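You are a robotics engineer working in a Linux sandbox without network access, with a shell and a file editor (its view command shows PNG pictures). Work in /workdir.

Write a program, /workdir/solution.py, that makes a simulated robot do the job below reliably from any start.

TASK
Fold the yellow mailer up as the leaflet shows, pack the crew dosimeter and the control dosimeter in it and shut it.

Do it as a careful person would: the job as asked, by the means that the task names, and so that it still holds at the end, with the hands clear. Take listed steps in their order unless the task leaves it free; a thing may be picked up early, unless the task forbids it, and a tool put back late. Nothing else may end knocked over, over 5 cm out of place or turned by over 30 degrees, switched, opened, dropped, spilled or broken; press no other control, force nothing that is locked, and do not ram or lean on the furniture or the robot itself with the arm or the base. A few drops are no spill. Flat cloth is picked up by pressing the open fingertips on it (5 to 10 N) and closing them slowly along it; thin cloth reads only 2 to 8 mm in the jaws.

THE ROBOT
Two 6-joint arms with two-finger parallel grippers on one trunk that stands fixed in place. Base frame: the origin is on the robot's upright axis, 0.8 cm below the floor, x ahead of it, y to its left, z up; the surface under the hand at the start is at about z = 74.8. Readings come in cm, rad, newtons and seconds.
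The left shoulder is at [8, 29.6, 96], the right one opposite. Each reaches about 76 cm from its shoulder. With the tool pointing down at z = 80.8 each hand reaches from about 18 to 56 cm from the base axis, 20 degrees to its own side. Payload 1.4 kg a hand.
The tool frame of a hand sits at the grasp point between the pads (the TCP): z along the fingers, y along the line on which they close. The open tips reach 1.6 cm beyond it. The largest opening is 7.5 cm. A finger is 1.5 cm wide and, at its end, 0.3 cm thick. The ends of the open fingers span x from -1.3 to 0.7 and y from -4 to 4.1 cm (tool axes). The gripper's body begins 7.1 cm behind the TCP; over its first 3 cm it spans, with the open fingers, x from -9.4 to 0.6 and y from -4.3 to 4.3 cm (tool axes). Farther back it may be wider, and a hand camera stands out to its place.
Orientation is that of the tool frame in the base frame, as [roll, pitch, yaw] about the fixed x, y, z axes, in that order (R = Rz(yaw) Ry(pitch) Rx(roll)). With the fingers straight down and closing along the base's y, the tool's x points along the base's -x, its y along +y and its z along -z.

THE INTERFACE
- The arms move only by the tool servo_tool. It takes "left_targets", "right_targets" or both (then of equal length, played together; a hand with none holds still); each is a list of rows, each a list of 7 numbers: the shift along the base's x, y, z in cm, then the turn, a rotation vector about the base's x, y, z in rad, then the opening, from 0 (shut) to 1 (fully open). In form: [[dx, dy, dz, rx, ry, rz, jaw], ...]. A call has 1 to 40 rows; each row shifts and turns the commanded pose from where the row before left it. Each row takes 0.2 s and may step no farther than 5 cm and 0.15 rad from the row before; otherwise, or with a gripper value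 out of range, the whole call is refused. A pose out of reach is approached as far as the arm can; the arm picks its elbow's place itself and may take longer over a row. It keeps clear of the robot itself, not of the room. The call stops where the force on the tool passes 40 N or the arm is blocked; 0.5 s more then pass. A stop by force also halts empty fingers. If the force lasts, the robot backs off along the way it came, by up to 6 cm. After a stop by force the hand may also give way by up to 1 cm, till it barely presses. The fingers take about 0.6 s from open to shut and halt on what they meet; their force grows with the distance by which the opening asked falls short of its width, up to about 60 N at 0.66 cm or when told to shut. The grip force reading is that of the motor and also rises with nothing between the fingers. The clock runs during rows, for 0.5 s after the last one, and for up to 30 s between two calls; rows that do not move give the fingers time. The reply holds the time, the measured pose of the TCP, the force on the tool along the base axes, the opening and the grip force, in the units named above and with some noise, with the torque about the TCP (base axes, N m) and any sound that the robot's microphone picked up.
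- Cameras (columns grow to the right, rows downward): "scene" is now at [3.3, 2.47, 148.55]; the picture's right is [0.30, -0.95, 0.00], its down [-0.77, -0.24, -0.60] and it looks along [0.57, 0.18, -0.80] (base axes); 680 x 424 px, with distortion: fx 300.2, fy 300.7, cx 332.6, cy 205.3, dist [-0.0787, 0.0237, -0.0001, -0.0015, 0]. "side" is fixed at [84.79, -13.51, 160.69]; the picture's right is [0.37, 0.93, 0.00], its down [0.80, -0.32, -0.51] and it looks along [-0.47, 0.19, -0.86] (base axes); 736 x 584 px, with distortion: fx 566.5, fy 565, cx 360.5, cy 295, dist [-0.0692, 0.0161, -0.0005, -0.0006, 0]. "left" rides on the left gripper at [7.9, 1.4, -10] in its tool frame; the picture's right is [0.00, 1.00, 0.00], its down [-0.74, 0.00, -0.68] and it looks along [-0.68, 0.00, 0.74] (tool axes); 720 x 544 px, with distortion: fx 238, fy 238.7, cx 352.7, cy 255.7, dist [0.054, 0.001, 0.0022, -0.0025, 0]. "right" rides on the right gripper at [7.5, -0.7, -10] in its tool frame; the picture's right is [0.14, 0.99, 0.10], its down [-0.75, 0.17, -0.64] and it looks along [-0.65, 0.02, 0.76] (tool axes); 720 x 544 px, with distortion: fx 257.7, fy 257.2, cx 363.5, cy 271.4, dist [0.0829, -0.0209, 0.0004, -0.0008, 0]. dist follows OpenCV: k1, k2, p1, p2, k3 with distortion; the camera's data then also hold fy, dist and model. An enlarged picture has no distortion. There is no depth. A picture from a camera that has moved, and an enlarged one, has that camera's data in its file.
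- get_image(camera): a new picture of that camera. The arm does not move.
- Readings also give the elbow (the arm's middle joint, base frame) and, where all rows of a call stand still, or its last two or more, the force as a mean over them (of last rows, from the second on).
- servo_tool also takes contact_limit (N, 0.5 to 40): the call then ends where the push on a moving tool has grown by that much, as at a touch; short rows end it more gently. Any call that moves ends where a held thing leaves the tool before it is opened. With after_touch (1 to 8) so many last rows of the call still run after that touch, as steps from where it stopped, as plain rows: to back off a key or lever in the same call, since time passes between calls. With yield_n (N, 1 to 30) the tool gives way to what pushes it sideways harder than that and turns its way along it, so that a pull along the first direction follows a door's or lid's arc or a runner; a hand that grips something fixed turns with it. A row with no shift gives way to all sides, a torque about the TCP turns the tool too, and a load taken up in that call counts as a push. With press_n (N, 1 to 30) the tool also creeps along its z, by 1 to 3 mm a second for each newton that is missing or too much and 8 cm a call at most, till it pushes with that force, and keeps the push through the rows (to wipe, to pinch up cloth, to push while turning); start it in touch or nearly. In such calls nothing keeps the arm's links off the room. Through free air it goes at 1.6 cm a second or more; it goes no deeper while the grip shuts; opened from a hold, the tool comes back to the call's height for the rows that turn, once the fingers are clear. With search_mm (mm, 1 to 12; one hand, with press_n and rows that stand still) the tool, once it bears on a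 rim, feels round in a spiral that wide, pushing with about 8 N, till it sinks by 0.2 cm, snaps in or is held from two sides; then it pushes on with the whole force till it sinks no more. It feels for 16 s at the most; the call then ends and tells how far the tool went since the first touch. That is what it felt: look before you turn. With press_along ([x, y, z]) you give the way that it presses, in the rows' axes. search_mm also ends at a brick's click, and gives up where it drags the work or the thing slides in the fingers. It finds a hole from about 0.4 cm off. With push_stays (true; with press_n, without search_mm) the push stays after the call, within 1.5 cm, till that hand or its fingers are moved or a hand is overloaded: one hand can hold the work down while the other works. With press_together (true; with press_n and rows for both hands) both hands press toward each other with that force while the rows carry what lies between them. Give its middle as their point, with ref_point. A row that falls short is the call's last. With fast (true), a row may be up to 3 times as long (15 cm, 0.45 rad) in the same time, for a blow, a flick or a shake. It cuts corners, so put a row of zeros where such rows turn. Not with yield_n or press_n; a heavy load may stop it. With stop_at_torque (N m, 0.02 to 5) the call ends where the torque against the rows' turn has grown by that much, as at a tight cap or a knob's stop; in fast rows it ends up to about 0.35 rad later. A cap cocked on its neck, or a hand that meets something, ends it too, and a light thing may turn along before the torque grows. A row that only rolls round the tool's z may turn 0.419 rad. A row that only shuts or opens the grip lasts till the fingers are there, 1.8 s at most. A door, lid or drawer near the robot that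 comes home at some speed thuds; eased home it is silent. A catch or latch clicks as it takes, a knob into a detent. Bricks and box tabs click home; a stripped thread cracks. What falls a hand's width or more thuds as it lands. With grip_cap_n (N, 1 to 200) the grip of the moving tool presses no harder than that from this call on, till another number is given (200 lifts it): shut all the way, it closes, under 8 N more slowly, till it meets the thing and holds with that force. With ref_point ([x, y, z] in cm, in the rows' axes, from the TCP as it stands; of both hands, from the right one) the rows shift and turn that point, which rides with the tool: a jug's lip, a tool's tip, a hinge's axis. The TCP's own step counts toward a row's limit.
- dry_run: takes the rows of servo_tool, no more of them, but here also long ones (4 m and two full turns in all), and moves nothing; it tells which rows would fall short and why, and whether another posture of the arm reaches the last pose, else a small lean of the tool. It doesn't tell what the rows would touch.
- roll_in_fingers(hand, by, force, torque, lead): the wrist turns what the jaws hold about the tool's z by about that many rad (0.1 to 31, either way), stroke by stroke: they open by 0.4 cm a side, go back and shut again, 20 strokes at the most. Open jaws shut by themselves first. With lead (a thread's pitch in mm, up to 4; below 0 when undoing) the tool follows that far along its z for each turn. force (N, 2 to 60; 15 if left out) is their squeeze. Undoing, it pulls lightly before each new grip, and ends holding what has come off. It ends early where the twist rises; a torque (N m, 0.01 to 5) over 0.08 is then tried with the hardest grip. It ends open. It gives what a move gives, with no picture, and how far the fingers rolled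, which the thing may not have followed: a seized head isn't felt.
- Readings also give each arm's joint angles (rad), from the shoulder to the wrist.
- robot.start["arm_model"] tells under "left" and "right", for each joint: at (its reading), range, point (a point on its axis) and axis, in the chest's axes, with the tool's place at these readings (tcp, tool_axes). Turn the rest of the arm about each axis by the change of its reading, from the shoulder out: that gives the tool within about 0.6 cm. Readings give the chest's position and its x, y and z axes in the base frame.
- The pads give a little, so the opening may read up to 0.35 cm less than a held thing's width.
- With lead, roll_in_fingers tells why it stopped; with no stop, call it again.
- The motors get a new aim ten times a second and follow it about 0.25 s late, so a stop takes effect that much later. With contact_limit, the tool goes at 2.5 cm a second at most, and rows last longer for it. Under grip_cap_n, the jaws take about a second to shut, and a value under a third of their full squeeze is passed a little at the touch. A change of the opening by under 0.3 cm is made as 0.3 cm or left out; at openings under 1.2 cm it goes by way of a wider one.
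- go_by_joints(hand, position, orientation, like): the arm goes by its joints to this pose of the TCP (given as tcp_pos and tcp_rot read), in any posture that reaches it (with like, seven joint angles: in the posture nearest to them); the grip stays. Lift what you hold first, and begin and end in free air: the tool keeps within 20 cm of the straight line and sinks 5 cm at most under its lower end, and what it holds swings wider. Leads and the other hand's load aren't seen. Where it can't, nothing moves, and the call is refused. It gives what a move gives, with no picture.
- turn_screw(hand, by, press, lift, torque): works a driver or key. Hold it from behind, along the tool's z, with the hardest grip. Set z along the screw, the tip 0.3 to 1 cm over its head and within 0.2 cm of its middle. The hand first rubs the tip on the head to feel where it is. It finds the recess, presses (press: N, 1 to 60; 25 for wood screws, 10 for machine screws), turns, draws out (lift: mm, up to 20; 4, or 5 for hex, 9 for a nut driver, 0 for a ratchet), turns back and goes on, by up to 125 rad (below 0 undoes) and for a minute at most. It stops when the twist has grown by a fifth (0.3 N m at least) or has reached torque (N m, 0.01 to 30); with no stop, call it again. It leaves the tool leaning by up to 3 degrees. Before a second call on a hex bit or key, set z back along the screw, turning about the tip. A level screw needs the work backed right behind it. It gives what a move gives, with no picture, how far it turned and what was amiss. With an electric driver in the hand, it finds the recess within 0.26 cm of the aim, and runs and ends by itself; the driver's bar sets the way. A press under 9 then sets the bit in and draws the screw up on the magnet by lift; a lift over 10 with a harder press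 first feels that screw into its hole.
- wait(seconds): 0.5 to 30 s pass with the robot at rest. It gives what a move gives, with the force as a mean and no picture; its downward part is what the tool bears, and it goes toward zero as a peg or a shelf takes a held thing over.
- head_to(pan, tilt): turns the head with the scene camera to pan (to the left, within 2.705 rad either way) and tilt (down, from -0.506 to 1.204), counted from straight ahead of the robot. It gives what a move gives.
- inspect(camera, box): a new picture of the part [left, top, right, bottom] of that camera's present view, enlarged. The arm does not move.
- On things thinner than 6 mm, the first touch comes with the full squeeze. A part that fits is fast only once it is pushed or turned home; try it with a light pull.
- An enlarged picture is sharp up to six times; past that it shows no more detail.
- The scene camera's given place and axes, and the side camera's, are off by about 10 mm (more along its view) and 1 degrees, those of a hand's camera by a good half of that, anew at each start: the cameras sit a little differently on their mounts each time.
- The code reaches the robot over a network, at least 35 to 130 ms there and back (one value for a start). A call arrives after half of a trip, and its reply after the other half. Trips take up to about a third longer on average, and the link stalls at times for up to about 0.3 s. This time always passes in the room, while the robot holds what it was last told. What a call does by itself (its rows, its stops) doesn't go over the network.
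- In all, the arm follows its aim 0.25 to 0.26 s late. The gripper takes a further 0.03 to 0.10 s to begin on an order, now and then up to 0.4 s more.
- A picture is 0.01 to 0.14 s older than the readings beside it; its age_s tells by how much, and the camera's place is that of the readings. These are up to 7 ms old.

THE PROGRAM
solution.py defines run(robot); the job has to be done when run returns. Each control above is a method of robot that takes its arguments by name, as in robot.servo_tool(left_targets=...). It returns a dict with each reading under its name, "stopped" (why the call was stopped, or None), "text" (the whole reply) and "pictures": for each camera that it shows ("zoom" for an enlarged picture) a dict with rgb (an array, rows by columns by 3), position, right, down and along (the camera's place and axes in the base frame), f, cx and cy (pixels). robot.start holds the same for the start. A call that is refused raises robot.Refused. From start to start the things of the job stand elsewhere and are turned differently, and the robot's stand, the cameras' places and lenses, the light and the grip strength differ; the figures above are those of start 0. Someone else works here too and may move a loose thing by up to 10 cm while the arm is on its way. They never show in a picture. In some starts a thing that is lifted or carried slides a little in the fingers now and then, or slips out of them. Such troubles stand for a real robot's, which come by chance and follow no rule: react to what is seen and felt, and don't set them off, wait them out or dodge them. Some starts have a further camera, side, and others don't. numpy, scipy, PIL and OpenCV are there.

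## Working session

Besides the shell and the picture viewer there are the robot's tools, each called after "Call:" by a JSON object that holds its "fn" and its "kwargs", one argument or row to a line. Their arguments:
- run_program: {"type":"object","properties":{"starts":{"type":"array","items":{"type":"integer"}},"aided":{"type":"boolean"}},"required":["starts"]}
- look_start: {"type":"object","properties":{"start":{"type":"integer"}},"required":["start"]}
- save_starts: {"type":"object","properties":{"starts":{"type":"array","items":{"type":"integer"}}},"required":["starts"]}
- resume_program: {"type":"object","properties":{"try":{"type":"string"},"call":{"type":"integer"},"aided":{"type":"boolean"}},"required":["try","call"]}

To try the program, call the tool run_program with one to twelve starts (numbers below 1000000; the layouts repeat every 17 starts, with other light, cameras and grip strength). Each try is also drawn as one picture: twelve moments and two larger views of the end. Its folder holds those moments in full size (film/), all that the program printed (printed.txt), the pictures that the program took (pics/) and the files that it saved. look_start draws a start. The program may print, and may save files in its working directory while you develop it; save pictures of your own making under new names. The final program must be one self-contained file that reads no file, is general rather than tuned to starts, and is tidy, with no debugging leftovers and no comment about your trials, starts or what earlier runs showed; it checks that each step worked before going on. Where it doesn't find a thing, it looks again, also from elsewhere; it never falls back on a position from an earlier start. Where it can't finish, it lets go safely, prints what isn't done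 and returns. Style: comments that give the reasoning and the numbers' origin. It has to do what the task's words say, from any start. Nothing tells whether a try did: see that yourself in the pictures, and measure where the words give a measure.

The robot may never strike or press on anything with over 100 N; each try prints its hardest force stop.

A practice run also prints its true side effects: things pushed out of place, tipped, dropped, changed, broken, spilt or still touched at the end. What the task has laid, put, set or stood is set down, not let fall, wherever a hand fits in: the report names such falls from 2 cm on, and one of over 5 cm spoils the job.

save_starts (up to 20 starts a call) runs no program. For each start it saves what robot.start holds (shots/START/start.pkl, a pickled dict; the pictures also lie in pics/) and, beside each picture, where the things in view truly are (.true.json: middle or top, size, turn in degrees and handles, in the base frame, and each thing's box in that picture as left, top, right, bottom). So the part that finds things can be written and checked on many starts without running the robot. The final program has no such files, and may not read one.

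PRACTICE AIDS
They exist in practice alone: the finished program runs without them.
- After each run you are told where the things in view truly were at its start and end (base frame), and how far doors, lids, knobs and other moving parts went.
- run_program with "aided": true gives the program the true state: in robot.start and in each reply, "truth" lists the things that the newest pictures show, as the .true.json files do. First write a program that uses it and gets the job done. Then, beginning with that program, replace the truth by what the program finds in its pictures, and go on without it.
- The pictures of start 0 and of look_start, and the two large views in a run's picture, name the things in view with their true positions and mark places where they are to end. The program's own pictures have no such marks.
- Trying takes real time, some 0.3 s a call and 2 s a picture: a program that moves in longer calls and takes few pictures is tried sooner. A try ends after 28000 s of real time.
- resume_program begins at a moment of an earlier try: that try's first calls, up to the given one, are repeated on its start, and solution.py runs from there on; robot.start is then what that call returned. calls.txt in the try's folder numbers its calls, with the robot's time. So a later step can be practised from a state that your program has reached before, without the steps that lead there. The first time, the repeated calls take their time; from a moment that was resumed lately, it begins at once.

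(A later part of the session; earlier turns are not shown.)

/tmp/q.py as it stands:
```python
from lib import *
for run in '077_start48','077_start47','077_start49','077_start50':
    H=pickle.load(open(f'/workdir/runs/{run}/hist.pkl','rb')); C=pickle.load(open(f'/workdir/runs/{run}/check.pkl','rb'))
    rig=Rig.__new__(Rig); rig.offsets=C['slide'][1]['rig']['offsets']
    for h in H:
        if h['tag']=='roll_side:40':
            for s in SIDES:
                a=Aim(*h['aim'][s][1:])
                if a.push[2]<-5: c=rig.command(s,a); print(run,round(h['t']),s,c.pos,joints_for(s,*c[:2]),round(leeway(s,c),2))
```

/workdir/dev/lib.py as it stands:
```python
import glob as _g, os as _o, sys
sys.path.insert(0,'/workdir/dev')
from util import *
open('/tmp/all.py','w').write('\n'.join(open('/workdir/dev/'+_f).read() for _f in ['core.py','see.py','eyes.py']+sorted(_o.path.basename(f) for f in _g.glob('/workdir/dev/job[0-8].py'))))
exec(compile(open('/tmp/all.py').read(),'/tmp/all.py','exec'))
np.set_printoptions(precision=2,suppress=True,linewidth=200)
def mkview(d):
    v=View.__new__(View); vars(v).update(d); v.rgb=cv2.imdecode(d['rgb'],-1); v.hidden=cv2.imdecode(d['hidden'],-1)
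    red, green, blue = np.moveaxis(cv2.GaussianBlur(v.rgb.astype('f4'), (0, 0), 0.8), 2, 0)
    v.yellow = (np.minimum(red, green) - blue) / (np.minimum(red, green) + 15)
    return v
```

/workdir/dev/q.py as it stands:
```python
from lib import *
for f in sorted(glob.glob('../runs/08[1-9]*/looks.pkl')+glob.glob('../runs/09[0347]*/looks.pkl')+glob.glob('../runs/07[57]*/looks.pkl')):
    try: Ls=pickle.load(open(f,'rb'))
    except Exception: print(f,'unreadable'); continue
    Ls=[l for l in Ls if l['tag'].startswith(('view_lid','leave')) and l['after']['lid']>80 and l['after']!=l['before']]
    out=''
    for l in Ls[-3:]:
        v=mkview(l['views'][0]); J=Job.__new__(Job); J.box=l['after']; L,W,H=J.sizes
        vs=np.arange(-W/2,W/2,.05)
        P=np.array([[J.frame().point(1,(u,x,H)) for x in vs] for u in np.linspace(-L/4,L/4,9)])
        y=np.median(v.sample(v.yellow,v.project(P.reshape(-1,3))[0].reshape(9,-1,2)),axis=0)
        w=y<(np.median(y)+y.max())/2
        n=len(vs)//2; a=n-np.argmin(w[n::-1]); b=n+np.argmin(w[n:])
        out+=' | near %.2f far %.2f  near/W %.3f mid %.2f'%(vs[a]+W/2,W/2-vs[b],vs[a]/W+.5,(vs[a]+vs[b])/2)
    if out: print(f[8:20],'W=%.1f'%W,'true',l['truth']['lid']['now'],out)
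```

```bash
cd /workdir/dev; cat eyes.py; sed -n 1,330p job0.py
```

```text
def hand_shapes(aim):
    """Convex lumps of points that hold a hand's two fingers, its palm, its motor and its camera."""
    finger = (.7, 1.7, .3), (-.6, 1.7, .3), (.7, -1, .8), (.7, -6, 2.7), (-9, -6, 2.7)  # x, z and the thickness there
    lumps = [[(x, side * (aim.gap / 2 + y), z) for x, z, thick in finger for y in (0, thick)] for side in SIDES]
    lumps += [list(product((-10, -5, .8), (-5, 0, 5), (-5.5, -9))), list(product((-8.5, -1), (-3, 3), (-9, -20))),
              list(product((-2, 10.5), (-2, 2), (-10, -13.5)))]
    return [aim.pos + np.array(lump) @ aim.rot.T for lump in lumps]


def link_shapes(s, q):
    """The same for an arm's links."""
    places, cube = arm_at(s, q)[3], np.array(list(product((-4, 4), repeat=3)))
    return [np.r_[a + cube, b + cube] for a, b in zip(places[1:4], places[2:])]


def relative(state, pos, axes):
    """A camera's place and axes in the mailer's frame."""
    R = rot(Z, state['yaw'])
    return R.T @ (pos - [state[k] for k in 'xyz']), axes @ R


class Eyes:
    """Takes pictures whose cameras' places are corrected, and learns these corrections and the joints' offsets."""

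    def __init__(self, rig):
        self.rig, self.robot = rig, rig.robot
        self.mounts = {s: np.zeros(6) for s in SIDES}
        self.head, self.whole = np.zeros(6), None
        self.palettes = {}  # by hand, and under None the head's
        self.trusted = False

    def finish(self, view, own=None):
        for s in SIDES:
            shapes = hand_shapes(self.rig.pose(s)) + link_shapes(s, self.rig.joints(s))
            view.hide(shapes[:3] if s == own else shapes)
        view.palette = self.palettes.get(own)
        return view

    def learn_colours(self, views, state, own=None):
        table, card = [], []
        for view in views:
            inside = view.silhouette(state)
            card.append(view.rgb[inside])
            table.append(view.rgb[cv2.dilate(inside.astype(np.uint8), np.ones((61, 61))) > inside + view.hidden])
        self.palettes[own] = [np.median(np.vstack(pixels), axis=0).astype('f4') for pixels in (table, card)]

    def scene(self, point=None, radius=0):
        """The head camera's whole picture, or an enlarged one of what lies within radius of a point."""
        if point is None:
            picture = self.whole = self.robot.get_image(camera='scene')['pictures']['scene']
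        else:
            whole = View(self.whole)
            middle = np.clip(whole.project(point, self.head)[0][0], 0, whole.size)
            half = radius * whole.focal / np.linalg.norm(point - whole.pos)
            box = np.r_[np.maximum(middle - half, 0), np.minimum(middle + half, whole.size)]
            picture = self.robot.inspect(camera='scene', box=box.astype(int).tolist())['pictures']['zoom']
        view = View(picture)
        view.pos, view.axes = view.shifted(self.head)
        view.hide([np.array(list(product((5, BEAM), (-30, 30), [BEAM_TOP])))])
        if self.trusted:
            view.doubt = (0.1, 0.05)
        return self.finish(view)

    def hand(self, s):
        view, read = View(self.robot.get_image(camera=HAND[s])['pictures'][HAND[s]]), self.rig.reading(s)
        view.arm = s, self.rig.joints(s) - self.rig.offsets[s], read.rot.T @ (view.pos - read.pos), view.axes @ read.rot
        view.pos, view.axes = self.camera(view.arm, self.rig.offsets[s], self.mounts[s])
        view.doubt = (0.2, 0.4) if self.trusted else (2, 3)
        return self.finish(view, s)

    @staticmethod
    def camera(arm, offsets, mount):
        s, q, place, axes = arm
        pos, R = arm_at(s, q + offsets)[:2]
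        return pos + R @ (place + mount[:3]), axes @ (R @ turn(np.radians(mount[3:]))).T

    @staticmethod
    def resect(view, state):
        """Puts a view's camera where it truly stood over the flat blank; tells whether the picture bears that out."""
        start, tries = (view.pos, view.axes), []
        for nod in (0, 0), (5, 0), (-5, 0), (0, 5), (0, -5), (7, 7), (7, -7), (-7, 7), (-7, -7):
            view.pos, view.axes = view.shifted(np.r_[0, 0, 0, nod @ view.axes[:2]])
            for reaches in (30, 22, 14), (8, 4, 2):
                view.pos, view.axes = view.shifted(fit([view], state, {}, reaches)[1][0])
            hits, seen = view.support(state)
            tries.append((hits, seen, view.pos, view.axes))
            view.pos, view.axes = start
            if hits > max(60, 0.75 * seen):
                break
        hits, seen, view.pos, view.axes = max(tries, key=lambda t: t[0])
        return hits > max(60, 0.55 * seen)

    def calibrate(self, state, views):
        """Finds the joints' offsets, the cameras' mounts, and the blank's true place and sizes, that together explain
        where the cameras stood over the blank. The first of the views is the head's."""
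        state, shifts = fit(views, state, dict(L=0.3, W=0.3, H=0.2), (3, 2))
        resections = [relative(state, *view.shifted(shift)) for view, shift in zip(views, shifts)]
        # What to expect of each unknown: the blank's x, y, z, yaw and scale, then each arm's offsets and mount.
        sigma = np.r_[3, 3, 2, 3, 0.03, np.tile(np.r_[np.radians([1, 1.5, 1.5, 2, 1.5, 1]), [0.6] * 6], 2)]

        def unpack(x):
            x = x * sigma
            R = rot(Z, state['yaw'] + x[3])
            return x, dict(zip(SIDES, x[5:].reshape(2, 2, 6))), lambda pos, axes: (
                x[:3] + [state[k] for k in 'xyz'] + (1 + x[4]) * R @ pos, axes @ R.T)

        def head(placed):
            (pos, axes), (true_pos, true_axes) = views[0].given, placed(*resections[0])
            return np.r_[true_pos - pos, np.degrees(rotvec(true_axes.T @ axes))]

        def misses(x):
            _, arms, placed = unpack(x)
            rows = [x, head(placed) / 1.5]
            for view, resection in zip(views[1:], resections[1:]):
                (pos, axes), (true_pos, true_axes) = self.camera(view.arm, *arms[view.arm[0]]), placed(*resection)
                # Compared 15 cm ahead of the lens, at the fingertips; the joints' play leaves 0.17 cm and 0.3 degrees.
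                rows += [(pos + 15 * axes[2] - true_pos - 15 * true_axes[2]) / 0.17,
                         np.degrees(rotvec(axes.T @ true_axes)) / 0.3]
            return np.concatenate(rows)

        x, arms, placed = unpack(least_squares(misses, np.zeros(len(sigma)), loss='soft_l1', f_scale=2.5, xtol=1e-4).x)
        for s in SIDES:
            self.rig.offsets[s], self.mounts[s] = arms[s]
        self.head, self.trusted = head(placed), True
        place = {k: state[k] + d for k, d in zip(('x', 'y', 'z', 'yaw'), x)}
        return {**state, **place, **{k: state[k] * (1 + x[4]) for k in 'LWH'}}


# ---------------------------------------------------------------- the job

TABLE = 74.5  # a first guess at the table's height, from the robot's description
CARD = 0.06  # the jaws read 0.1 or more on the card, and 0 when squeezed shut on nothing
SET = 12  # seconds for which a bend is held: the crease then keeps about 0.6 of it, so square takes 150 degrees
SHUT = 87  # a shut lid lies at 90 degrees, which the cameras tell to within 2
# How much the entries of the mailer's state may change between two looks, and what is added once its walls stand.
PLACE = dict(x=1.5, y=1.5, yaw=5)
STANDING = dict(PLACE, front=3, back=6, lid=8, tuck=8)


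class Frame:
    """Places (u, v, z) from a point on the table: u toward the side s, v away from the robot, z up."""

    def __init__(self, x, y, z, yaw=-90):
        self.origin, self.axes = np.array([x, y, z], float), rot(Z, yaw)

    def point(self, s, place):
        return self.origin + self.axes @ (np.array([s, 1, 1]) * place)

    def place(self, s, point):
        return (point - self.origin) @ self.axes * [s, 1, 1]

    def swung(self, pivot, degrees):
        """This frame with its z tipped toward the robot, about a crease that runs along u through the pivot."""
        frame = Frame(*self.origin)
        frame.axes = self.axes @ rot(X, degrees)
        frame.origin += (self.axes - frame.axes) @ pivot
        return frame

    def at(self, s, place, lean=0, pitch=0, spin=0, gap=0, finger=0, push=(0, 0, 0)):
        """The aim that has hand s's fingertips at a place; with finger +1 the inner one, with -1 the outer one.

        At no angles the fingers point down and close along u, the camera on the robot's side. lean tips the hand's
        body outward and pitch toward the robot; spin turns it about the fingers, at -90 with the camera outward.
        The steps choose these angles to keep the fingers' 10 cm wide roots and the camera clear of standing card,
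        of the other hand and of the robot's beam, within the wrist's range.
        """
        R = self.axes @ rot(Y, s * lean) @ rot(X, pitch) @ np.c_[-Y, -X, -Z] @ rot(Z, s * spin)
        pos = self.point(s, place) - TIP * R[:, 2] - s * finger * gap / 2 * R[:, 1]
        return Aim(pos, R, gap, self.point(s, push) - self.origin)


def outward(angle):
    """The way along a flap that is raised by that angle about a crease along v."""
    return np.array([cosd(angle), 0, sind(angle)])


def forward(angle):
    """The way along a flap that is tipped by that angle from upright toward the robot."""
    return np.array([0, -sind(angle), cosd(angle)])


def polar(u, v, r, angle, behind=0):
    """The place r out on a flap that is hinged at u and raised by that angle, or so far behind its outer face."""
    return (u, v, 0.1) + r * outward(angle) + behind * np.array([sind(angle), 0, max(-cosd(angle), 0)])


class Job:
    """The steps of the job. Each ends by checking its result, and can be begun again where it has failed."""

    def __init__(self, robot):
        self.robot, self.rig = robot, Rig(robot)
        self.eyes = Eyes(self.rig)
        sizes = dict(L=17.2, W=11.9, H=5.2)  # a mailer of middling size, till this one is measured
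        self.box = {**sizes, **dict.fromkeys(blank(**sizes), 0), 'tilt': 0, 'z': TABLE}
        self.unsure = {}  # the flaps that have been worked on since the last look, with the angles that they may have
        self.views = []  # the pictures of the last look
        self.table = None  # the free table, on the map
        self.lane = self.lid_side = None  # where the flat blank is to lie, and at which hand its lid points there
        self.home = None  # where the mailer is to stand after that
        self.holder = None  # the hand that holds the mailer, and by which part
        self.heard = {}  # for each side, how many clicks there had been before it was rolled
        self.halves = None  # the half of the box for each dosimeter

    @property
    def sizes(self):
        return self.box['L'], self.box['W'], self.box['H']

    def frame(self, turned=0):
        return Frame(self.box['x'], self.box['y'], self.box['z'] - 0.1, self.box['yaw'] + turned)

    def parked(self, s):
        """Out of the head camera's view of the table."""
        return Frame(24, 0, 0).at(s, (48, 0, 94))

    def aside(self, s):
        """Out of the head camera's view of the mailer."""
        return Frame(32, 0, self.box['z']).at(s, (36, 0, 14), 15)

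    def eased(self, s):
        """The aim at which a hand that pushes stays where it is and pushes no more."""
        return self.rig.aim[s]._replace(pos=self.rig.pose(s).pos, push=0 * Z)

    def lifted(self, s, by):
        return [self.eased(s), moved(self.eased(s), by * Z)]

    def bear(self, aims, force):
        """Lowers the hands from these aims till each presses with most of that force; gives the shift each needed."""
        shifts = dict.fromkeys(aims, 0 * Z)
        for _ in range(5):
            pressing = {s: moved(aim, shifts[s])._replace(push=-force * Z) for s, aim in aims.items()}
            self.rig.move(pressing, speed=4, hold=0.4)
            light = [s for s in aims if self.rig.force(s)[2] < 0.7 * force]
            if not light:
                return shifts
            shifts.update({s: shifts[s] - 0.3 * Z for s in light})
        raise Failed('a fingertip finds nothing to press on')

    def pin(self, s, frame, u, force, lean, over):
        """Holds the flat card down with a fingertip, hard enough for the friction to beat the other hand's push."""
        self.rig.move({s: [frame.at(s, (u, 0, z), lean) for z in (over, 1.3)]})
        self.bear({s: frame.at(s, (u, 0, 0.4), lean)}, force)

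    def pinch(self, s, path, force, part):
        self.rig.move({s: path}, speed=8, hold=1, grip_cap_n=force)
        require(self.holds(s), f'the {part} is not in the jaws')

    def holds(self, s):
        return CARD < self.rig.reading(s).gap < 1

    def withdraw(self, s):
        """Opens a hand and draws it back along its fingers, though not toward the other arm."""
        free = self.eased(s)._replace(gap=max(4, self.rig.reading(s).gap))
        way = 0.12 * Z - free.rot[:, 2]
        way[1] *= s * way[1] < 0
        back = reachable(s, [moved(free, by * way) for by in (8, 6, 4, 0)])
        self.rig.move({s: [self.eased(s), free, back, self.aside(s)]})
        self.rig.settle(s)

    def let_go(self):
        if self.holder:
            self.withdraw(self.holder[0])
        self.holder = None

    def stand_back(self):
        """Takes both hands off the work, the one that holds it last."""
        for s in sorted(SIDES, key=lambda s: s in (self.holder or ())):
            for _ in range(3):
                with suppress(Failed, self.robot.Refused):
                    self.withdraw(s)
                    break
        self.holder = None

    def expect(self, flaps, angle, otherwise):
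        """Notes the angle that these flaps are about to get, and those that the next look is to try as well."""
        self.box = {**self.box, **dict.fromkeys(flaps, angle)}
        self.unsure.update(dict.fromkeys(flaps, otherwise))

    def look(self, doubts, expected=(), hand=None):
        """Measures the entries of the mailer's state that doubts names, starting from what is expected of them.

        A hand's camera may help the head's.
        """
        state, doubts = {**self.box, **dict(expected)}, {**dict.fromkeys(self.unsure, 10), **doubts}
        for wide in False, True:
            if wide:  # it is not where it should be
                yaws = state['yaw'] + np.arange(-60, 61, 6)
                state = find_mailer(self.eyes.scene(), state, doubts, yaws, PLAN[..., 0] < self.free(-20, 0, 20)[1] + 5)
            spread = {**state, **dict.fromkeys(self.unsure, 0)}
            points = np.vstack([*corners(state).values(), *corners(spread).values()])
            middle = (points.min(0) + points.max(0)) / 2
            self.views = [self.eyes.scene(middle, np.linalg.norm(points - middle, axis=1).max() + 4)]
            self.views += [self.eyes.hand(hand)] if hand else []
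            guesses = [{**state, **dict(zip(self.unsure, angles))} for angles in product(*self.unsure.values())]
            guess = max(guesses, key=lambda g: sum(view.overlap(g) for view in self.views)
                        - sum(abs(g[name] - state[name]) for name in self.unsure))
            fits = [fit(self.views, guess, doubts, reaches)[0] for reaches in ((24, 16, 10, 6, 3), (8, 5, 3))]
            rated = [(*self.views[0].support(found, 2.5), found) for found in fits]
            hits, seen, found = max(rated, key=lambda r: r[0] / (r[1] + 20))
            if hits > max(25, 0.55 * seen):
                self.box, self.unsure = found, {}
                return found
        raise Failed('the mailer does not look as it should')

    # ------------------------------------------------------------ getting ready

    def survey(self):
        """Finds the blank and the table, and uses the blank's outline to calibrate the arms and the cameras."""
        rig, eyes, doubts = self.rig, self.eyes, dict(PLACE, L=1.5, W=1, H=0.5)

        def lies_there():
            view = eyes.scene(middle, 30)
            view.pos, view.axes = view.shifted(shift)
            hits, seen = view.support(box)
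            return hits > max(150, 0.7 * seen)

        rig.move({s: self.parked(s) for s in SIDES}, speed=22)
        for pan in 0, 0.05, 0.3, -0.3:
            self.robot.head_to(pan=pan, tilt=1.05)
            rig.wait(0.5)
            whole = eyes.scene()
            whole.doubt = (0.01, 0.01)
            box = find_mailer(whole, self.box, doubts, range(-180, 180, 6))
            middle = corners(box)['back'].mean(0)
            zoom = eyes.scene(middle, 30)
            box, (shift,) = fit([zoom], box, doubts, (10, 6, 3, 2))
            if lies_there():
                sightings = [self.sight(s, box) for s in SIDES]
                if lies_there() and min(map(len, sightings)) >= 4:
                    break
        else:
            raise Failed('the flat mailer is not made out')
        zoom.pos, zoom.axes = zoom.shifted(shift)
        eyes.learn_colours([zoom], box)
        for s, views in zip(SIDES, sightings):
            eyes.learn_colours(views, box, s)
        self.box = eyes.calibrate(box, sum(sightings, [zoom]))
        self.table = find_table(eyes.scene(), self.box) & (abs(PLAN[..., 1] - middle[1]) < 56)

    def sight(self, s, box):
        """Pictures of the blank from a hand's camera, in postures like those that the work will use."""
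        over, sightings = Frame(np.clip(box['x'], 36, 40), -s * np.clip(-s * box['y'], 0, 8), TABLE), []
        for place, angles in (((6, -2, 14), (0, 0, 0)), ((14, -4, 12), (45, 0, 0)), ((12, 0, 8), (36, 0, -90)),
                              ((4, 3, 14), (25, -12, -90)), ((4, 0, 10), (25, 35, -90)), ((-4, -4, 8), (0, 0, -45)),
                              ((5, 0, 7), (-20, 10, 0)), ((8, 0, 6), (0, 30, 0)), ((8, 0, 8), (48, 28, 30))):
            self.rig.move({s: over.at(s, place, *angles)}, speed=20, hold=0.4)
            view = self.eyes.hand(s)
            if self.eyes.resect(view, box):
                sightings.append(view)
        self.rig.move({s: self.parked(s)}, speed=22, hold=0.4)
        return sightings

    def free(self, *ys):
        """From which x to which the table is free at all of these y: from its front edge to the leaflet."""
        lines = self.table[:, [cell((0, y))[1] for y in ys]]
        return CELL * lines.argmax(0).max(), PLAN[-1, 0, 0] - CELL * lines[::-1].argmax(0).max()

    def dosimeter(self, name):
        """Finds a dosimeter on the table; if need be with the arms elsewhere, since they may hide it."""
        def find(view):
            return find_dosimeter(view, name, self.table, self.box['z'])

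        for stance in None, self.parked, self.aside:
            if stance:
                self.rig.move({s: stance(s) for s in SIDES}, speed=20, hold=0.4)
            brick = find(self.eyes.scene())
            brick = brick and find(self.eyes.scene(brick.foot, 13))
            for s in SIDES if stance else ():
                brick = brick or find(self.eyes.hand(s))
            if brick:
                return brick
        raise Failed(f'the {name} dosimeter is not seen')

    def shove(self, start, goal, height=THICK):
        """Slides a thing over the table with a fingertip on its top, leaning the hand as far as the reach needs."""
        s = RIGHT if start[1] + goal[1] < 0 else LEFT
        way = np.array([*goal, start[2]]) - start

        def at(share, z, push=0 * Z):
            foot = start + share * way
            back = shoulder(s) - foot
            frame = Frame(*foot, np.degrees(np.arctan2(s * back[1], s * back[0])))
            lean = np.interp(np.hypot(*back[:2]), (17, 35, 70), (-24, 10, 58))  # close by, away from the robot's body
            return frame.at(s, (0, 0, height + z), lean)._replace(push=push)

        self.rig.move({s: [at(0, 7), at(0, 1.2)]}, speed=18)
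        with suppress(Failed):  # it may have been moved meanwhile; the caller looks again in any case
            z = 0.2 + self.bear({s: at(0, 0.2)}, 5)[s][2]
            require(self.rig.tip(s)[2] > start[2] + height - 1.1, 'the fingertip has come down beside it')
            stroke = [at(t, z, 2.5 * unit(way) - 6.5 * Z) for t in np.linspace(0, 1, 7)]
            # Far out it goes slowly, as a stretched arm's elbow has to turn a lot for little way.
            self.rig.move({s: stroke}, speed=3 if np.hypot(*(shoulder(s) - start)[:2]) > 55 else 7)
        self.rig.move({s: self.lifted(s, 6) + [self.parked(s)]}, speed=18)
        self.rig.settle(s)

    def in_lane(self, box):
        x, y, yaw = self.lane
        return abs(wrap(box['yaw'] - yaw)) < 6 and np.hypot(box['x'] - x, box['y'] - y) < 1.7

    def stroke(self, box):
        """The next stroke that drags the flat blank toward its lane: its states, and each fingertip's path."""
        (L, W, H), miss = self.sizes, wrap(self.lane[2] - box['yaw'])
        spots = np.array([(x, y, 0) for x in range(-18, 19, 2) for y in range(-10, 26, 2)
                          if (abs(x) < L / 2 - 2.5 and 2.5 - W / 2 - H < y < 1.5 * W + H - 1)
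                          or (abs(y) < W / 2 - 2 and abs(x) < L / 2 + H)])

        def underway(gone, turned):
            """The blank after that share of its way, turned by that angle about its back crease."""
            first, last, now = (rot(Z, box['yaw'] + angle)[:2, 1] * W / 2 for angle in (0, miss, turned))
            x, y = (1 - gone) * (first + [box['x'], box['y']]) + gone * (last + self.lane[:2]) - now
            return {**box, 'x': x, 'y': y, 'yaw': box['yaw'] + turned}

        def plan(gone, most):
            states = [underway(t * gone, t * miss / np.ceil(abs(miss) / most + 0.01)) for t in np.linspace(0, 1, 7)]
            paths = np.array([spots @ rot(Z, state['yaw']).T + [state[k] for k in 'xyz'] for state in states])
            # The best pair of spots stays on the table and within reach, with room between the hands.
            on_table = paths[..., 0] - max(33, self.free(-15, 15)[0] + 2)
            left, right = (np.minimum(on_table, 47 - np.linalg.norm((paths - shoulder(s))[..., :2], axis=2)).min(0)
                           for s in SIDES)
            apart = (paths[:, :, None, 1] - paths[:, None, :, 1]).min(0)
            margin = np.minimum(np.minimum.outer(left, right), 0.7 * (apart - 14))
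            best = np.unravel_index(margin.argmax(), margin.shape)
            return min(margin.max(), 0), states, {s: paths[:, i] for s, i in zip(SIDES, best)}

        return max((plan(gone, most) for most in (60, 35, 20) for gone in (1, 0.6, 0.3)), key=lambda p: p[0])[1:]

    def make_room(self):
        """Chooses where to work, and slides the dosimeters out of the way of card and hands."""
        box = self.look(PLACE)

        def cost(place):
            # Both hands reach best 39 ahead. The floor has to lie on the table, and the hands need 11 behind it.
            x, y = place
            return (max(0, self.free(y - 8, y + 8)[0] + box['W'] / 2 + 1 - x) + 0.3 * abs(x - 39) + 0.15 * abs(y)
                    + max(0, x + box['W'] / 2 + 11 - self.free(y - 22, y + 22)[1]))

        self.home = min(product(range(37, 47), range(-6, 7)), key=cost)
        lanes = {s: (max(35, self.free(10 * s, -30 * s)[0] + 5), 4 * s, 90 + 90 * s) for s in SIDES}
        s = min(SIDES, key=lambda s: abs(wrap(lanes[s][2] - box['yaw'])) + 15 * lanes[s][0])
        self.lane, self.lid_side = lanes[s], s
        states = [box]
        while not self.in_lane(states[-1]) and len(states) < 70:
            states += self.stroke(states[-1])[0]
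        rings = [ring for state in states for ring in corners(state).values()]
        # Where the palms come down near the table: at the blank's ends, and later at both side flaps.
        for x, left, right in (self.lane[0], 26 * s, -39 * s), (self.home[0], self.home[1] + 32, self.home[1] - 32):
            rings.append([(x - 5, left), (x + 10, left), (x + 10, right), (x - 5, right)])
        rings.append([self.home + 21 * np.array([cosd(a), sind(a)]) for a in range(0, 360, 15)])
        clear = depth_in(drawn(rings) == 0) - 5.5  # half of a dosimeter's diagonal
        reach = np.hypot(PLAN[..., 0] - 6, abs(PLAN[..., 1]) - 30)
        spots = PLAN[(clear > 2) & (depth_in(self.table) > 7) & (reach > 26) & (reach < 62)]
        for name in 'crew', 'control':
            for tries_left in range(4, -1, -1):
                brick = self.dosimeter(name)
                if clear[cell(brick.foot)] > 0:
                    break
                require(tries_left and len(spots), f'the {name} dosimeter is in the way')
                self.shove(brick.foot, spots[np.linalg.norm(spots - brick.foot[:2], axis=1).argmin()])
```

```bash
cd /workdir/dev; sed -n 331,490p job0.py; cat job1.py
```

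```text
            spots = spots[np.linalg.norm(spots - brick.foot[:2], axis=1) > 11]

    def slide(self):
        """Drags the blank into its lane with a fingertip of each hand."""
        def at(s, i, z, force=0):
            # The card's friction on the table is 0.4 of the push.
            push = force * (0.4 * unit(tips[s][i] - tips[s][i - 1]) - Z)
            return Frame(*tips[s][i]).at(s, z * Z, 10, 10)._replace(push=push)

        rig, box = self.rig, self.look(PLACE)
        for _ in range(9):
            if self.in_lane(box):
                return
            states, tips = self.stroke(box)
            rig.move({s: [at(s, 0, 7), at(s, 0, 1.2)] for s in SIDES}, speed=20)
            shifts = self.bear({s: at(s, 0, 0.2) for s in SIDES}, 5)
            rig.move({s: [moved(at(s, i, 0.2, 5), shifts[s]) for i in range(1, 7)] for s in SIDES}, speed=7)
            rig.move({s: moved(rig.aim[s], rig.lag(s) * [1, 1, 0]) for s in SIDES}, speed=4)  # the soft arms trail
            rig.move({s: self.lifted(s, 5) + [self.aside(s)] for s in SIDES}, speed=18, hold=0.2)
            box = self.look(PLACE, states[-1])
        raise Failed('the blank does not slide into place')

    # ------------------------------------------------------------ front and back wall
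    # The blank lies with its lid toward hand s. Flat card gives no grip, and a fresh crease is too stiff to start
    # by a short flap's edge. So the long lid end is started first, and then levers the front wall off the table.

    def start_lid(self):
        """Pins the back wall and pushes a fingertip up along the tuck flap's edge, till that stays off the table."""
        rig, (_, W, H), s = self.rig, self.sizes, self.lid_side

        def edge(a):
            return polar(W / 2 + H, 0, W - 0.2, a) + (H - 0.55) * outward(1.4 * a) - 0.1 * Z

        def at(shift, push=0 * Z, a=0):
            # The finger stays square to the card, within the angle of friction, so that the edge does not slip off.
            return frame.at(s, edge(a) + shift, max(lean - 1.05 * a, -32), push=push)

        self.pin(-s, self.frame(90 * s), -W / 2 - 1.5, 12, 25, over=4)
        for lean, top in (-5, 27), (-8, 31), (-2, 35), (-6, 35):
            frame = self.frame(90 * s)
            self.expect(['lid'], 4, (0, 4, 8))
            rig.move({s: [at(1.2 * X + 4 * Z), at(1.2 * X + 1.2 * Z)]}, speed=15)
            rig.move({s: [at(1.2 * X, -3 * Z), at(-0.8 * X, (-3, 0, -3)), at(-0.8 * X, (-5, 0, -2.5))]}, speed=4)
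            touch = frame.place(s, rig.tip(s)) - edge(0)
            rising = [at(touch, 1.5 * Z - (4 if a else 5) * outward(a), a) for a in np.linspace(0, top, 10)]
            rig.move({s: rising}, speed=8)
            rig.move({s: [at(touch + X + Z, a=top), self.aside(s)]}, hold=0.2)
            box = self.look(PLACE)
            if corners(box)['tuck'][:, 2].max() > box['z'] + 0.9:
                return rig.move({-s: self.lifted(-s, 2)})
        raise Failed('the edge of the tuck flap does not come up')

    def raise_back(self):
        """Takes the tuck flap and pulls the back wall up by it, while the other hand pins the floor."""
        rig, (_, W, H), s = self.rig, self.sizes, self.lid_side
        frame = self.frame(90 * s)

        def at(beyond, a, lean, gap=0, push=0 * Z):
            return frame.at(s, polar(W / 2, 0, 2 * H + W - 0.75 + beyond, a), lean, gap=gap, finger=-1, push=push)

        def pull(a, force=0):
            return reachable(s, [at(-3.2, a, np.clip(88 - a, low, 58), 0, force * outward(a)) for low in (12, 18, 24)])

        self.pin(-s, frame, 0.5, 14, 35, over=2)
        u, _, z = frame.place(s, corners(self.box)['tuck'].mean(0))
        under = max(0, np.degrees(np.arctan2(z, u - W / 2)) - 7)
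        rig.move({s: [at(3, under + 8, 55, 3), at(2, under + 2.5, 55, 3)]})
        if not under:
            # A finger that is pushed tip first over the table jams. So it feels for the table and goes in just above.
            rig.move({s: at(1.2, 0, 55, 3, -2 * Z)}, speed=4, hold=0.2)
            skim = (frame.place(s, rig.tip(s))[2] - 1.5 * sind(55) + 0.3) * Z
            rig.move({s: [moved(at(beyond, 0, 55, 3), skim) for beyond in (1.8, -1.6)]}, speed=5)
        steps = [(-2, max(under, 7), 58, 3), (-2.4, max(under + 3, 15), 60, 3), (-3.2, max(under + 6, 24), 60, 2)]
        self.expect(['back'], 38, (0, 19, 38))
        self.expect(['tilt'], 32, (0, 32))
        self.expect(['lid', 'tuck'], 10, [10])
        rig.move({s: [at(*step) for step in steps]}, speed=8)
        self.pinch(s, pull(steps[-1][1] + 1), 30, 'tuck flap')
        rig.move({s: [pull(a, 3) for a in range(35, 96, 10) if a > under]}, hold=2)
        # The crease keeps some 40 degrees, so lowering the lid again tips the floor up like a seesaw.
        rig.move({s: [pull(a) for a in (90, 80, 70, 60)]})
        rig.move({-s: self.lifted(-s, 2) + [frame.at(-s, (W / 2 + H + 4, 3, 4), 45), self.aside(-s)]})
        rig.move({s: [pull(a) for a in (50, 40, 30, 20, 11)]}, speed=10, hold=0.4)
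        require(self.look(PLACE)['tilt'] > 15, 'the front wall does not come off the table')

    def grip_wall(self, angle, tilt=0, out=2.3, gap=0):
        """The jaws on the front wall from beyond its edge, with the wall and the floor at these angles to the table."""
        s, W = -self.lid_side, self.box['W']
        place = polar(-W / 2, 3, W, tilt) + out * outward(angle)
        return self.frame(-90 * s).at(s, place, min(90 - angle, 57), gap=gap, push=-2 * Z * (tilt == 0))

    def take_wall(self):
        s, tilt = -self.lid_side, self.box['tilt']
        angle = tilt + self.box['front']
        self.rig.move({s: [self.grip_wall(angle, tilt, out, 5) for out in (self.box['H'] + 4, 2.3)]})
        self.pinch(s, self.grip_wall(angle, tilt), 30, 'front wall')
        self.holder = s, 'wall'

    def fold_walls(self):
        """Takes the front wall and folds both walls well past upright, as they will spring back."""
        rig, (_, W, H), s = self.rig, self.sizes, self.lid_side
        front = self.grip_wall

        def back(a, lean, force=2, r=H + 1.5):
            return self.frame(90 * s).at(s, polar(W / 2, 3, r, a, 0.3), lean, push=force * outward(a + 90))

        box = self.look(PLACE)
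        if box['front'] + box['tilt'] < 25:
            if box['back'] + box['lid'] < 4:
                self.start_lid()
            self.raise_back()
        self.take_wall()
        if self.holds(s):
            free = rig.aim[s]._replace(gap=2)
            rig.move({s: [free, moved(free, self.frame(90 * s).axes @ (7 * s, 0, 2.8))]}, speed=8)
        tilt = self.box['tilt']
        self.expect(['front'], 88, (0, 30, 60, 88))
        self.expect(['back'], 85, (40, 62, 85))
        self.expect(['tilt'], 0, (0, 32))
        self.expect(['lid', 'tuck'], 6, [6])
        if tilt > 10:
            rig.move({-s: [front(tilt + 12, 0.7 * tilt), front(52, 0.4 * tilt), front(65, 3)]}, speed=8)
        del self.unsure['tilt']
        rig.move({-s: [front(a) for a in range(80, 123, 7) if leeway(-s, front(a)) > 0.1]}, speed=8)
        rig.move({-s: front(98)}, speed=8)
        require(self.holds(-s), 'the front wall has slipped from the jaws')
        under_lid = [back(18, 62, 0, 2 * H + W - 4.5), back(32, 62, 0, H + 6.5), back(55, 62, 0, H + 3)]
        rig.move({s: under_lid + [back(75, 60, 1.5)]}, speed=8)
        bowing = [front(a) for a in (90, 72, 60, 50, 40)]  # out of the lid's way
        rig.move({s: [back(90, 55), back(110, 45), back(130, 38)], -s: bowing}, speed=7)
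        rig.move({s: [back(145, 32), back(158, 30, 3)]}, speed=6)
        rig.wait(SET)
        easing = [back(a, lean, 0) for a, lean in ((155, 32), (140, 36), (120, 42), (100, 50), (80, 50))]
        rig.move({s: easing + [back(35, 45, 0, 12), self.aside(s)]}, speed=10)
        rig.move({-s: [front(a) for a in (55, 75, 90)]}, speed=8, hold=0.2)
        require(self.look(PLACE)['back'] > 70, 'the back wall does not stay up')

    def turn_round(self):
        """Turns the mailer by its front wall till that faces the robot, or as far as the wrist goes."""
        if not self.holder:
            self.expect(['front'], 58, (45, 58, 70, 85))
            self.look(STANDING)
            self.take_wall()
        rig, s, box = self.rig, -self.lid_side, self.box
        grip, origin, whole = self.eased(s), self.frame().origin, wrap(-90 - box['yaw'])

        def at(t, angle):
            R = rot(Z, t * angle)
            return Aim(origin + R @ (grip.pos - origin) + [*t * (self.home - origin[:2]), 0.5], R @ grip.rot)

        angle = max((a for a in np.linspace(0, whole, 51) if not a or leeway(s, at(1, a)) > 0.12), key=abs)
        rig.move({s: [at(t, angle) for t in np.linspace(0, 1, 7)]}, speed=10)
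        free = rig.aim[s]._replace(gap=5)
        rig.move({s: [free, moved(free, 6 * Z), self.aside(s)]}, hold=0.2)
        self.holder = None
        expected = dict(x=self.home[0], y=self.home[1], yaw=box['yaw'] + angle, front=58)
        box = self.look(dict(STANDING, front=10, back=3), expected)
        require(abs(wrap(box['yaw'] + 90)) < 35, 'the mailer has not turned with the hand')
    # ------------------------------------------------------------ ears and side walls
    # The light mailer slides at any touch, so one hand holds its front wall while the other folds.

    def grip_front(self, s, gap=0, up=0, out=0, push=0):
        """Hand s across the front wall, leaning out of the other arm's way till its fingers just clear the side wall.

        A wall whose top leans out holds its ears higher, so there the jaws come more steeply as long as they are open.
        """
        L, W, H = self.sizes
        place = (L / 2 - 4.9, -W / 2 - 0.05 - out, H - 2.4 + up)
        return self.frame().at(s, place, 51 - 1.3 * gap * out, 1, -90, gap, push=-push * Z)

    def take_front(self, s):
        """Pinches the front wall, sets it upright and brings the mailer square before the robot."""
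        if self.holder == (s, 'front') and self.holds(s):
            return
        self.let_go()
        if not any(map(self.locked, SIDES)):
            self.expect(['front'], 60, range(50, 91, 10))
        rig, box = self.rig, self.look(STANDING)
        out = (box['H'] - 1.5) * cosd(box['front'])
        rig.move({s: [self.grip_front(s, 5, up, out) for up in (5, 0.3)]})
        closing = [self.grip_front(s, 5 * k, 0.3, out * (0.4 + 0.6 * k)) for k in np.linspace(1, 0, 6)]
        self.pinch(s, closing, FULL_GRIP, 'front wall')
        self.holder, up = (s, 'front'), rig.pose(s).pos[2] - self.grip_front(s).pos[2]
        box.update(x=self.home[0], y=self.home[1], yaw=-90, front=89)
        rig.move({s: self.grip_front(s, up=up, push=2)}, speed=5, hold=0.4)
        box = self.look(STANDING)
        require(np.hypot(box['x'] - self.home[0], box['y'] - self.home[1]) < 3, 'the mailer has not come along')

    def fold_back_ear(self, s):
        rig, (L, W, _), frame = self.rig, self.sizes, self.frame()

        def at(a, r=0.46 * W - 1.6, behind=0):
            # Low on the ear, or the push would fold the back wall instead; but not so low as to slip under it.
            z, pitch, spin = (np.interp(a, (20, 75, 160), marks)
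                              for marks in ((1.2, 2.3, 1.8), (25, 25, 36), (15, 15, 30)))
            u, v = r * cosd(a) + 0.4 * sind(a), r * sind(a) - 0.6 * cosd(a)  # beside the ear by half a fingertip
            return frame.at(s, (L / 2 - 0.22 + u, W / 2 + behind - v, z + 0.15 * behind), 46, pitch, spin)

        self.expect([('back ear', s)], 88, range(-8, 90, 12))
        rig.move({s: [moved(at(0, 10), 3 * Z), at(0, 8, 2.7), at(0, behind=2.7)]})
        rig.move({s: [at(a) for a in range(4, 165, 20)]}, speed=6)
        rig.wait(SET)
        rig.move({s: [at(a) for a in (140, 115, 90)] + [at(35, 7)]}, speed=8)

    def fold_front_ear(self, s):
        rig, (L, W, H), frame = self.rig, self.sizes, self.frame()

        def at(a, r=3.2, z=H - 2.6):
            u, v = r * cosd(a) + 0.6 * sind(a), r * sind(a) - 0.4 * cosd(a)
            return frame.at(s, (L / 2 - 0.22 + u, v - W / 2, z), 36, -5, -90)

        self.expect([('front ear', s)], 88, range(-8, 90, 12))
        rig.move({s: [at(25, 10, 4), at(-15, 8.5), at(-30, 4)]})
        rig.move({s: [at(a) for a in range(0, 169, 24)]}, speed=6, hold=3)
        rig.move({s: [at(a) for a in (140, 115, 90)] + [at(35, 8), self.aside(s)]}, speed=10, hold=0.2)

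    def fold_ears(self, s):
        """Sweeps a fingertip round each ear's crease till the ear lies nearly on its wall."""
        self.take_front(-s)
        self.fold_back_ear(s)
        self.fold_front_ear(s)
        box = self.look(STANDING)
        require(min(box['back ear', s], box['front ear', s]) > 65, f'a {HAND[s]} ear does not stay folded')

    def under_side(self, s, r, angle):
        """A fingertip under the side flap, r from its crease."""
        lean, pitch = (np.interp(angle, (25, 92), ends) for ends in ((50, 40), (20, 32)))
        return self.frame().at(s, polar(self.box['L'] / 2, -1, r, angle, 0.3), lean, pitch)

    def over_side(self, s, a, lean, gap=None, force=2, up=0):
        """One fingertip on the inner wall, when that is rolled over by the angle a; the other behind the outer wall."""
        L, _, H = self.sizes
        r = H - 1.8
        place = (L / 2 - 0.3 - r * sind(a) + 0.3 * cosd(a), -1, H + 0.2 + r * cosd(a) + 0.15 * sind(a) + up)
        gap = gap or (r * sind(a) + 0.8) / cosd(lean)
        return self.frame().at(s, place, lean, 32, gap=gap, finger=1, push=-force * outward(a))

    def raise_side(self, s):
        """Lifts the mailer by its front wall, gets a finger under the side flap and stands that up."""
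        self.take_front(-s)
        if self.box['top', s] > 12 and self.box['outer', s] < 15:  # bent but not raised: an ear stands out over it
            self.fold_front_ear(s)
        rig, held, end = self.rig, self.rig.aim[-s], 2 * self.box['H'] + 0.4
        self.expect([('outer', s)], 45, range(0, 80, 10))
        rig.move({-s: moved(held, 4.5 * Z + 0.7 * X), s: self.under_side(s, end + 3, 9)})
        rig.move({s: [self.under_side(s, end + 2, 5), self.under_side(s, end - 2, 8)]}, speed=6)
        rig.move({-s: held, s: self.under_side(s, end - 2, 22)}, speed=6)
        require(self.holds(-s), 'the front wall has slipped from the jaws')
        rig.move({s: [self.under_side(s, end - 2, a) for a in (40, 60, 78, 92)]}, speed=8, hold=4)
        easing = [self.under_side(s, end + beyond, a) for beyond, a in ((-2, 70), (-2, 40), (3, 30))]
        rig.move({s: easing + [self.aside(s)]}, speed=8, hold=0.2)
        box = self.look({**STANDING, ('top', s): 10}, {('top', s): 5})
        require(box['outer', s] > 28, f'the {HAND[s]} side flap does not stay up')

    def lean_lid(self, s):
        """Pinches a wing and bends the lid back on the back wall, so that the wings clear the side flaps.

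        The wall is left upright: if it leans back, its ears stand too high for the side walls to roll over them.
        """
        rig, (L, W, H), box = self.rig, self.sizes, self.box

        def at(back, lid, out=0, gap=0):
            frame = self.frame().swung((0, W / 2, 0), back - 90).swung((0, W / 2, H), lid)
            return frame.at(s, (L / 2 + out, W / 2, H + 0.4 * W + 0.3 * out), 58, 0, -90, gap)

        rig.move({s: [at(box['back'], box['lid'], out, 5) for out in (H + 3, 0)]})
        self.pinch(s, at(box['back'], box['lid']), FULL_GRIP, 'wing')
        rig.move({s: [at(98, 0), at(104, -28)]}, speed=4, hold=1.6)  # the wall stops at 92, and the arms give the rest
        rig.move({s: at(97, -10)}, speed=4, hold=0.4)
        free = rig.aim[s]._replace(gap=5)
        rig.move({s: [free, at(95, -10, H + 3, 5), self.aside(s)]}, hold=0.2)
        box = self.look(STANDING, dict(back=88, lid=-6))
        require(box['back'] > 82 and self.closed < 3, 'the lid does not lean back from an upright wall')

    def curl_flap(self, s):
        """With the outer finger behind the wall, the inner one rolls the flap over it and down."""
        rig, H = self.rig, self.box['H']
        if self.box['top', s] + self.box['inner', s] < 45:
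            rig.move({s: [self.under_side(s, 2 * H + beyond, 25) for beyond in (4, -1.6)]})
            rig.move({s: [self.under_side(s, 2 * H - 1.6, a) for a in (40, 60, 78, 92)]}, speed=8)
            require(np.linalg.norm(rig.lag(s)) < 1.5, f'the {HAND[s]} side flap catches on something')
            start = [self.over_side(s, 10, 35, 4), self.over_side(s, 30, 30, 5.5)]
        else:  # rolled before, it has stayed curled
            start = [moved(self.over_side(s, 55, 25, 5.8), -s * out * Y) for out in (2 * H + 2, H)]
        self.expect([('outer', s)], 45, (45, 60, 75, 90))
        self.expect([('top', s), ('inner', s)], 45, (5, 45, 90))
        tipping = [self.over_side(s, 55, 25, 5.8), self.over_side(s, 80, 22, 5.6)]
        rig.move({s: start + tipping}, speed=5, grip_cap_n=FULL_GRIP)
        rolling = [self.over_side(s, 100, 15), self.over_side(s, 120, 7), self.over_side(s, 140, 0, force=0)]
        rig.move({s: rolling}, speed=4)
        require(np.linalg.norm(rig.lag(s)) < 1.8, f'the {HAND[s]} inner wall catches on something')

    def locked(self, s):
        """Whether both of a side's tabs have clicked into their slots."""
        return s in self.heard and self.rig.clicks >= self.heard[s] + 2

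    def seat_tabs(self, s):
        """Pinches the double wall and rocks it, as its tabs scrape on the floor short of their slots.

        Leaned in and then straightened, it lifts them over the floor; leaned in again and pressed, it drives them home.
        """
        rig, L = self.rig, self.box['L']

        def at(lean, force):
            return self.frame().at(s, (L / 2 - 0.3, -1, 2.8), lean, 32, push=-force * Z)

        for inward in -8, -11, -14:
            rig.move({s: self.over_side(s, 156, inward, force=0, up=0.7)}, speed=4)
            rig.move({s: at(inward, 0)}, speed=4, hold=1.6, grip_cap_n=20)
            for lean in -3, 2, 7:
                if lean < 7 or rig.reading(s).gap > 0.9:  # the double wall is 0.6 thick
                    rig.move({s: at(lean, 2)}, speed=4, hold=0.4)
            for lean, force in (-6, 7), (-12, 7), (-17, 7), (-15, 11):
                if not self.locked(s):
                    rig.move({s: at(lean, force)}, speed=4, hold=0.4)
            if self.locked(s):
                break
        rig.move({s: at(-4, 6)}, speed=4)
        free = self.eased(s)._replace(gap=2.5)
        rig.move({s: [self.eased(s), free, moved(free, 4 * Z - 1.5 * X), self.aside(s)]}, hold=0.2)

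    def roll_side(self, s):
        """Rolls the inner wall over the ears and locks it."""
        self.heard.setdefault(s, self.rig.clicks)
        if not self.locked(s):
            self.take_front(-s)
            if not self.locked(-s):  # once a side is locked, it keeps the back wall upright
                self.lean_lid(s)
            self.curl_flap(s)
            self.seat_tabs(s)
        require(self.locked(s), f'the {HAND[s]} tabs are not in their slots')
        self.expect([('outer', s)], 90, (45, 60, 75, 90))
        self.expect([('top', s), ('inner', s)], 90, [90])
        require(self.look(STANDING)['outer', s] > 78, f'the {HAND[s]} wall does not stand')
```

```bash
cd /workdir/dev; ls ../runs | tail -30; timeout 500 python3 q.py | cut -c1-200
```

```text
085_start69
085_start72
085_start73
085_start74
085_start75
085_start76
085_start79
086_start76
087_start204
087_start205
087_start206
087_start207
087_start208
087_start209
087_start210
087_start211
087_start212
087_start213
087_start214
087_start215
088_start212
089_start72
090_start69
091_start207
092_start207
093_start69
094_start69
095_start212
096_start212
097_start212
075_start38/ W=12.9 true 91.2  | near 1.25 far 1.10  near/W 0.097 mid 0.07
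075_start46/ W=10.7 true 90.8  | near 1.15 far 1.10  near/W 0.108 mid 0.02
075_start51/ W=11.9 true 90.8  | near 1.25 far 1.08  near/W 0.105 mid 0.09
077_start47/ W=12.4 true 91.1  | near 1.30 far 0.99  near/W 0.104 mid 0.15
077_start49/ W=11.3 true 91.0  | near 1.20 far 1.05  near/W 0.106 mid 0.08
077_start50/ W=12.0 true 91.5  | near 1.30 far 1.03  near/W 0.109 mid 0.13
081_start52/ W=12.1 true 91.3  | near 1.30 far 1.05  near/W 0.108 mid 0.12
081_start56/ W=11.0 true 91.1  | near 1.15 far 1.11  near/W 0.105 mid 0.02
081_start57/ W=12.7 true 90.5  | near 1.20 far 1.09  near/W 0.094 mid 0.06
081_start58/ W=12.3 true 90.5  | near 1.20 far 1.14  near/W 0.098 mid 0.03
081_start59/ W=12.6 true 91.5  | near 1.30 far 1.07  near/W 0.103 mid 0.11
082_start53/ W=12.9 true 90.9  | near 1.30 far 0.99  near/W 0.101 mid 0.16
082_start54/ W=11.5 true 90.9  | near 1.20 far 1.08  near/W 0.105 mid 0.06
082_start60/ W=12.8 true 90.6  | near 1.20 far 1.19  near/W 0.093 mid 0.00
082_start61/ W=12.8 true 91.0  | near 1.30 far 1.05  near/W 0.102 mid 0.13
082_start62/ W=11.5 true 90.9  | near 1.20 far 1.09  near/W 0.104 mid 0.06
082_start63/ W=10.7 true 90.8  | near 1.15 far 1.07  near/W 0.108 mid 0.04
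085_start64/ W=12.5 true 90.9  | near 1.30 far 1.04  near/W 0.104 mid 0.13 | near 1.25 far 1.09  near/W 0.100 mid 0.08 | near 1.20 far 1.14  near/W 0.096 mid 0.03
085_start65/ W=12.0 true 91.5  | near 1.25 far 1.12  near/W 0.104 mid 0.07 | near 1.30 far 1.07  near/W 0.109 mid 0.12 | near 1.25 far 1.17  near/W 0.104 mid 0.04
085_start66/ W=11.3 true 90.8  | near 1.15 far 1.09  near/W 0.102 mid 0.03 | near 1.15 far 1.09  near/W 0.102 mid 0.03 | near 1.15 far 4.59  near/W 0.102 mid -1.72
085_start67/ W=11.9 true 91.5  | near 1.25 far 1.07  near/W 0.105 mid 0.09 | near 1.25 far 1.07  near/W 0.105 mid 0.09 | near 1.25 far 1.12  near/W 0.105 mid 0.06
085_start68/ W=11.9 true 90.7  | near 1.20 far 1.15  near/W 0.100 mid 0.03 | near 1.20 far 1.15  near/W 0.100 mid 0.03 | near 1.20 far 1.15  near/W 0.100 mid 0.03
085_start69/ W=12.1 true 91.4  | near 1.30 far 1.10  near/W 0.107 mid 0.10 | near 1.30 far 1.05  near/W 0.107 mid 0.13 | near 1.25 far 1.10  near/W 0.103 mid 0.08
085_start72/ W=12.8 true 91.5  | near 1.25 far 1.09  near/W 0.097 mid 0.08 | near 1.25 far 1.09  near/W 0.097 mid 0.08 | near 1.25 far 1.09  near/W 0.097 mid 0.08
085_start73/ W=11.0 true 91.2  | near 1.25 far 1.05  near/W 0.114 mid 0.10 | near 1.20 far 1.05  near/W 0.109 mid 0.08 | near 1.15 far 4.60  near/W 0.105 mid -1.72
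085_start74/ W=12.7 true 90.6  | near 1.20 far 1.14  near/W 0.094 mid 0.03 | near 1.20 far 1.14  near/W 0.094 mid 0.03 | near 1.20 far 1.14  near/W 0.094 mid 0.03
085_start75/ W=12.3 true 90.5  | near 1.20 far 1.11  near/W 0.097 mid 0.04 | near 1.20 far 1.06  near/W 0.097 mid 0.07 | near 1.20 far 1.16  near/W 0.097 mid 0.02
085_start76/ W=12.6 true 91.5  | near 1.35 far 0.98  near/W 0.107 mid 0.19 | near 1.25 far 1.13  near/W 0.099 mid 0.06 | near 1.25 far 1.08  near/W 0.099 mid 0.09
085_start79/ W=11.6 true 91.5  | near 1.25 far 1.06  near/W 0.108 mid 0.10 | near 1.25 far 1.11  near/W 0.108 mid 0.07 | near 1.25 far 1.11  near/W 0.108 mid 0.07
089_start72/ W=12.8 true 91.5  | near 1.20 far 1.09  near/W 0.093 mid 0.05 | near 1.25 far 1.09  near/W 0.097 mid 0.08 | near 1.25 far 1.04  near/W 0.097 mid 0.10
090_start69/ W=12.1 true 91.5  | near 1.25 far 1.10  near/W 0.103 mid 0.08 | near 1.30 far 1.05  near/W 0.107 mid 0.13 | near 1.30 far 1.10  near/W 0.107 mid 0.10
093_start69/ W=12.1 true 91.5  | near 1.30 far 1.05  near/W 0.107 mid 0.13 | near 1.30 far 1.05  near/W 0.107 mid 0.13 | near 1.25 far 1.10  near/W 0.103 mid 0.08
094_start69/ W=12.1 true 91.2  | near 1.25 far 1.10  near/W 0.103 mid 0.08 | near 1.25 far 1.10  near/W 0.103 mid 0.08 | near 1.25 far 1.15  near/W 0.103 mid 0.05
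097_start212 W=12.5 true 84.9  | near 2.45 far 0.67  near/W 0.196 mid 0.89 | near 2.45 far 0.62  near/W 0.196 mid 0.92 | near 2.40 far 0.72  near/W 0.192 mid 0.84
```

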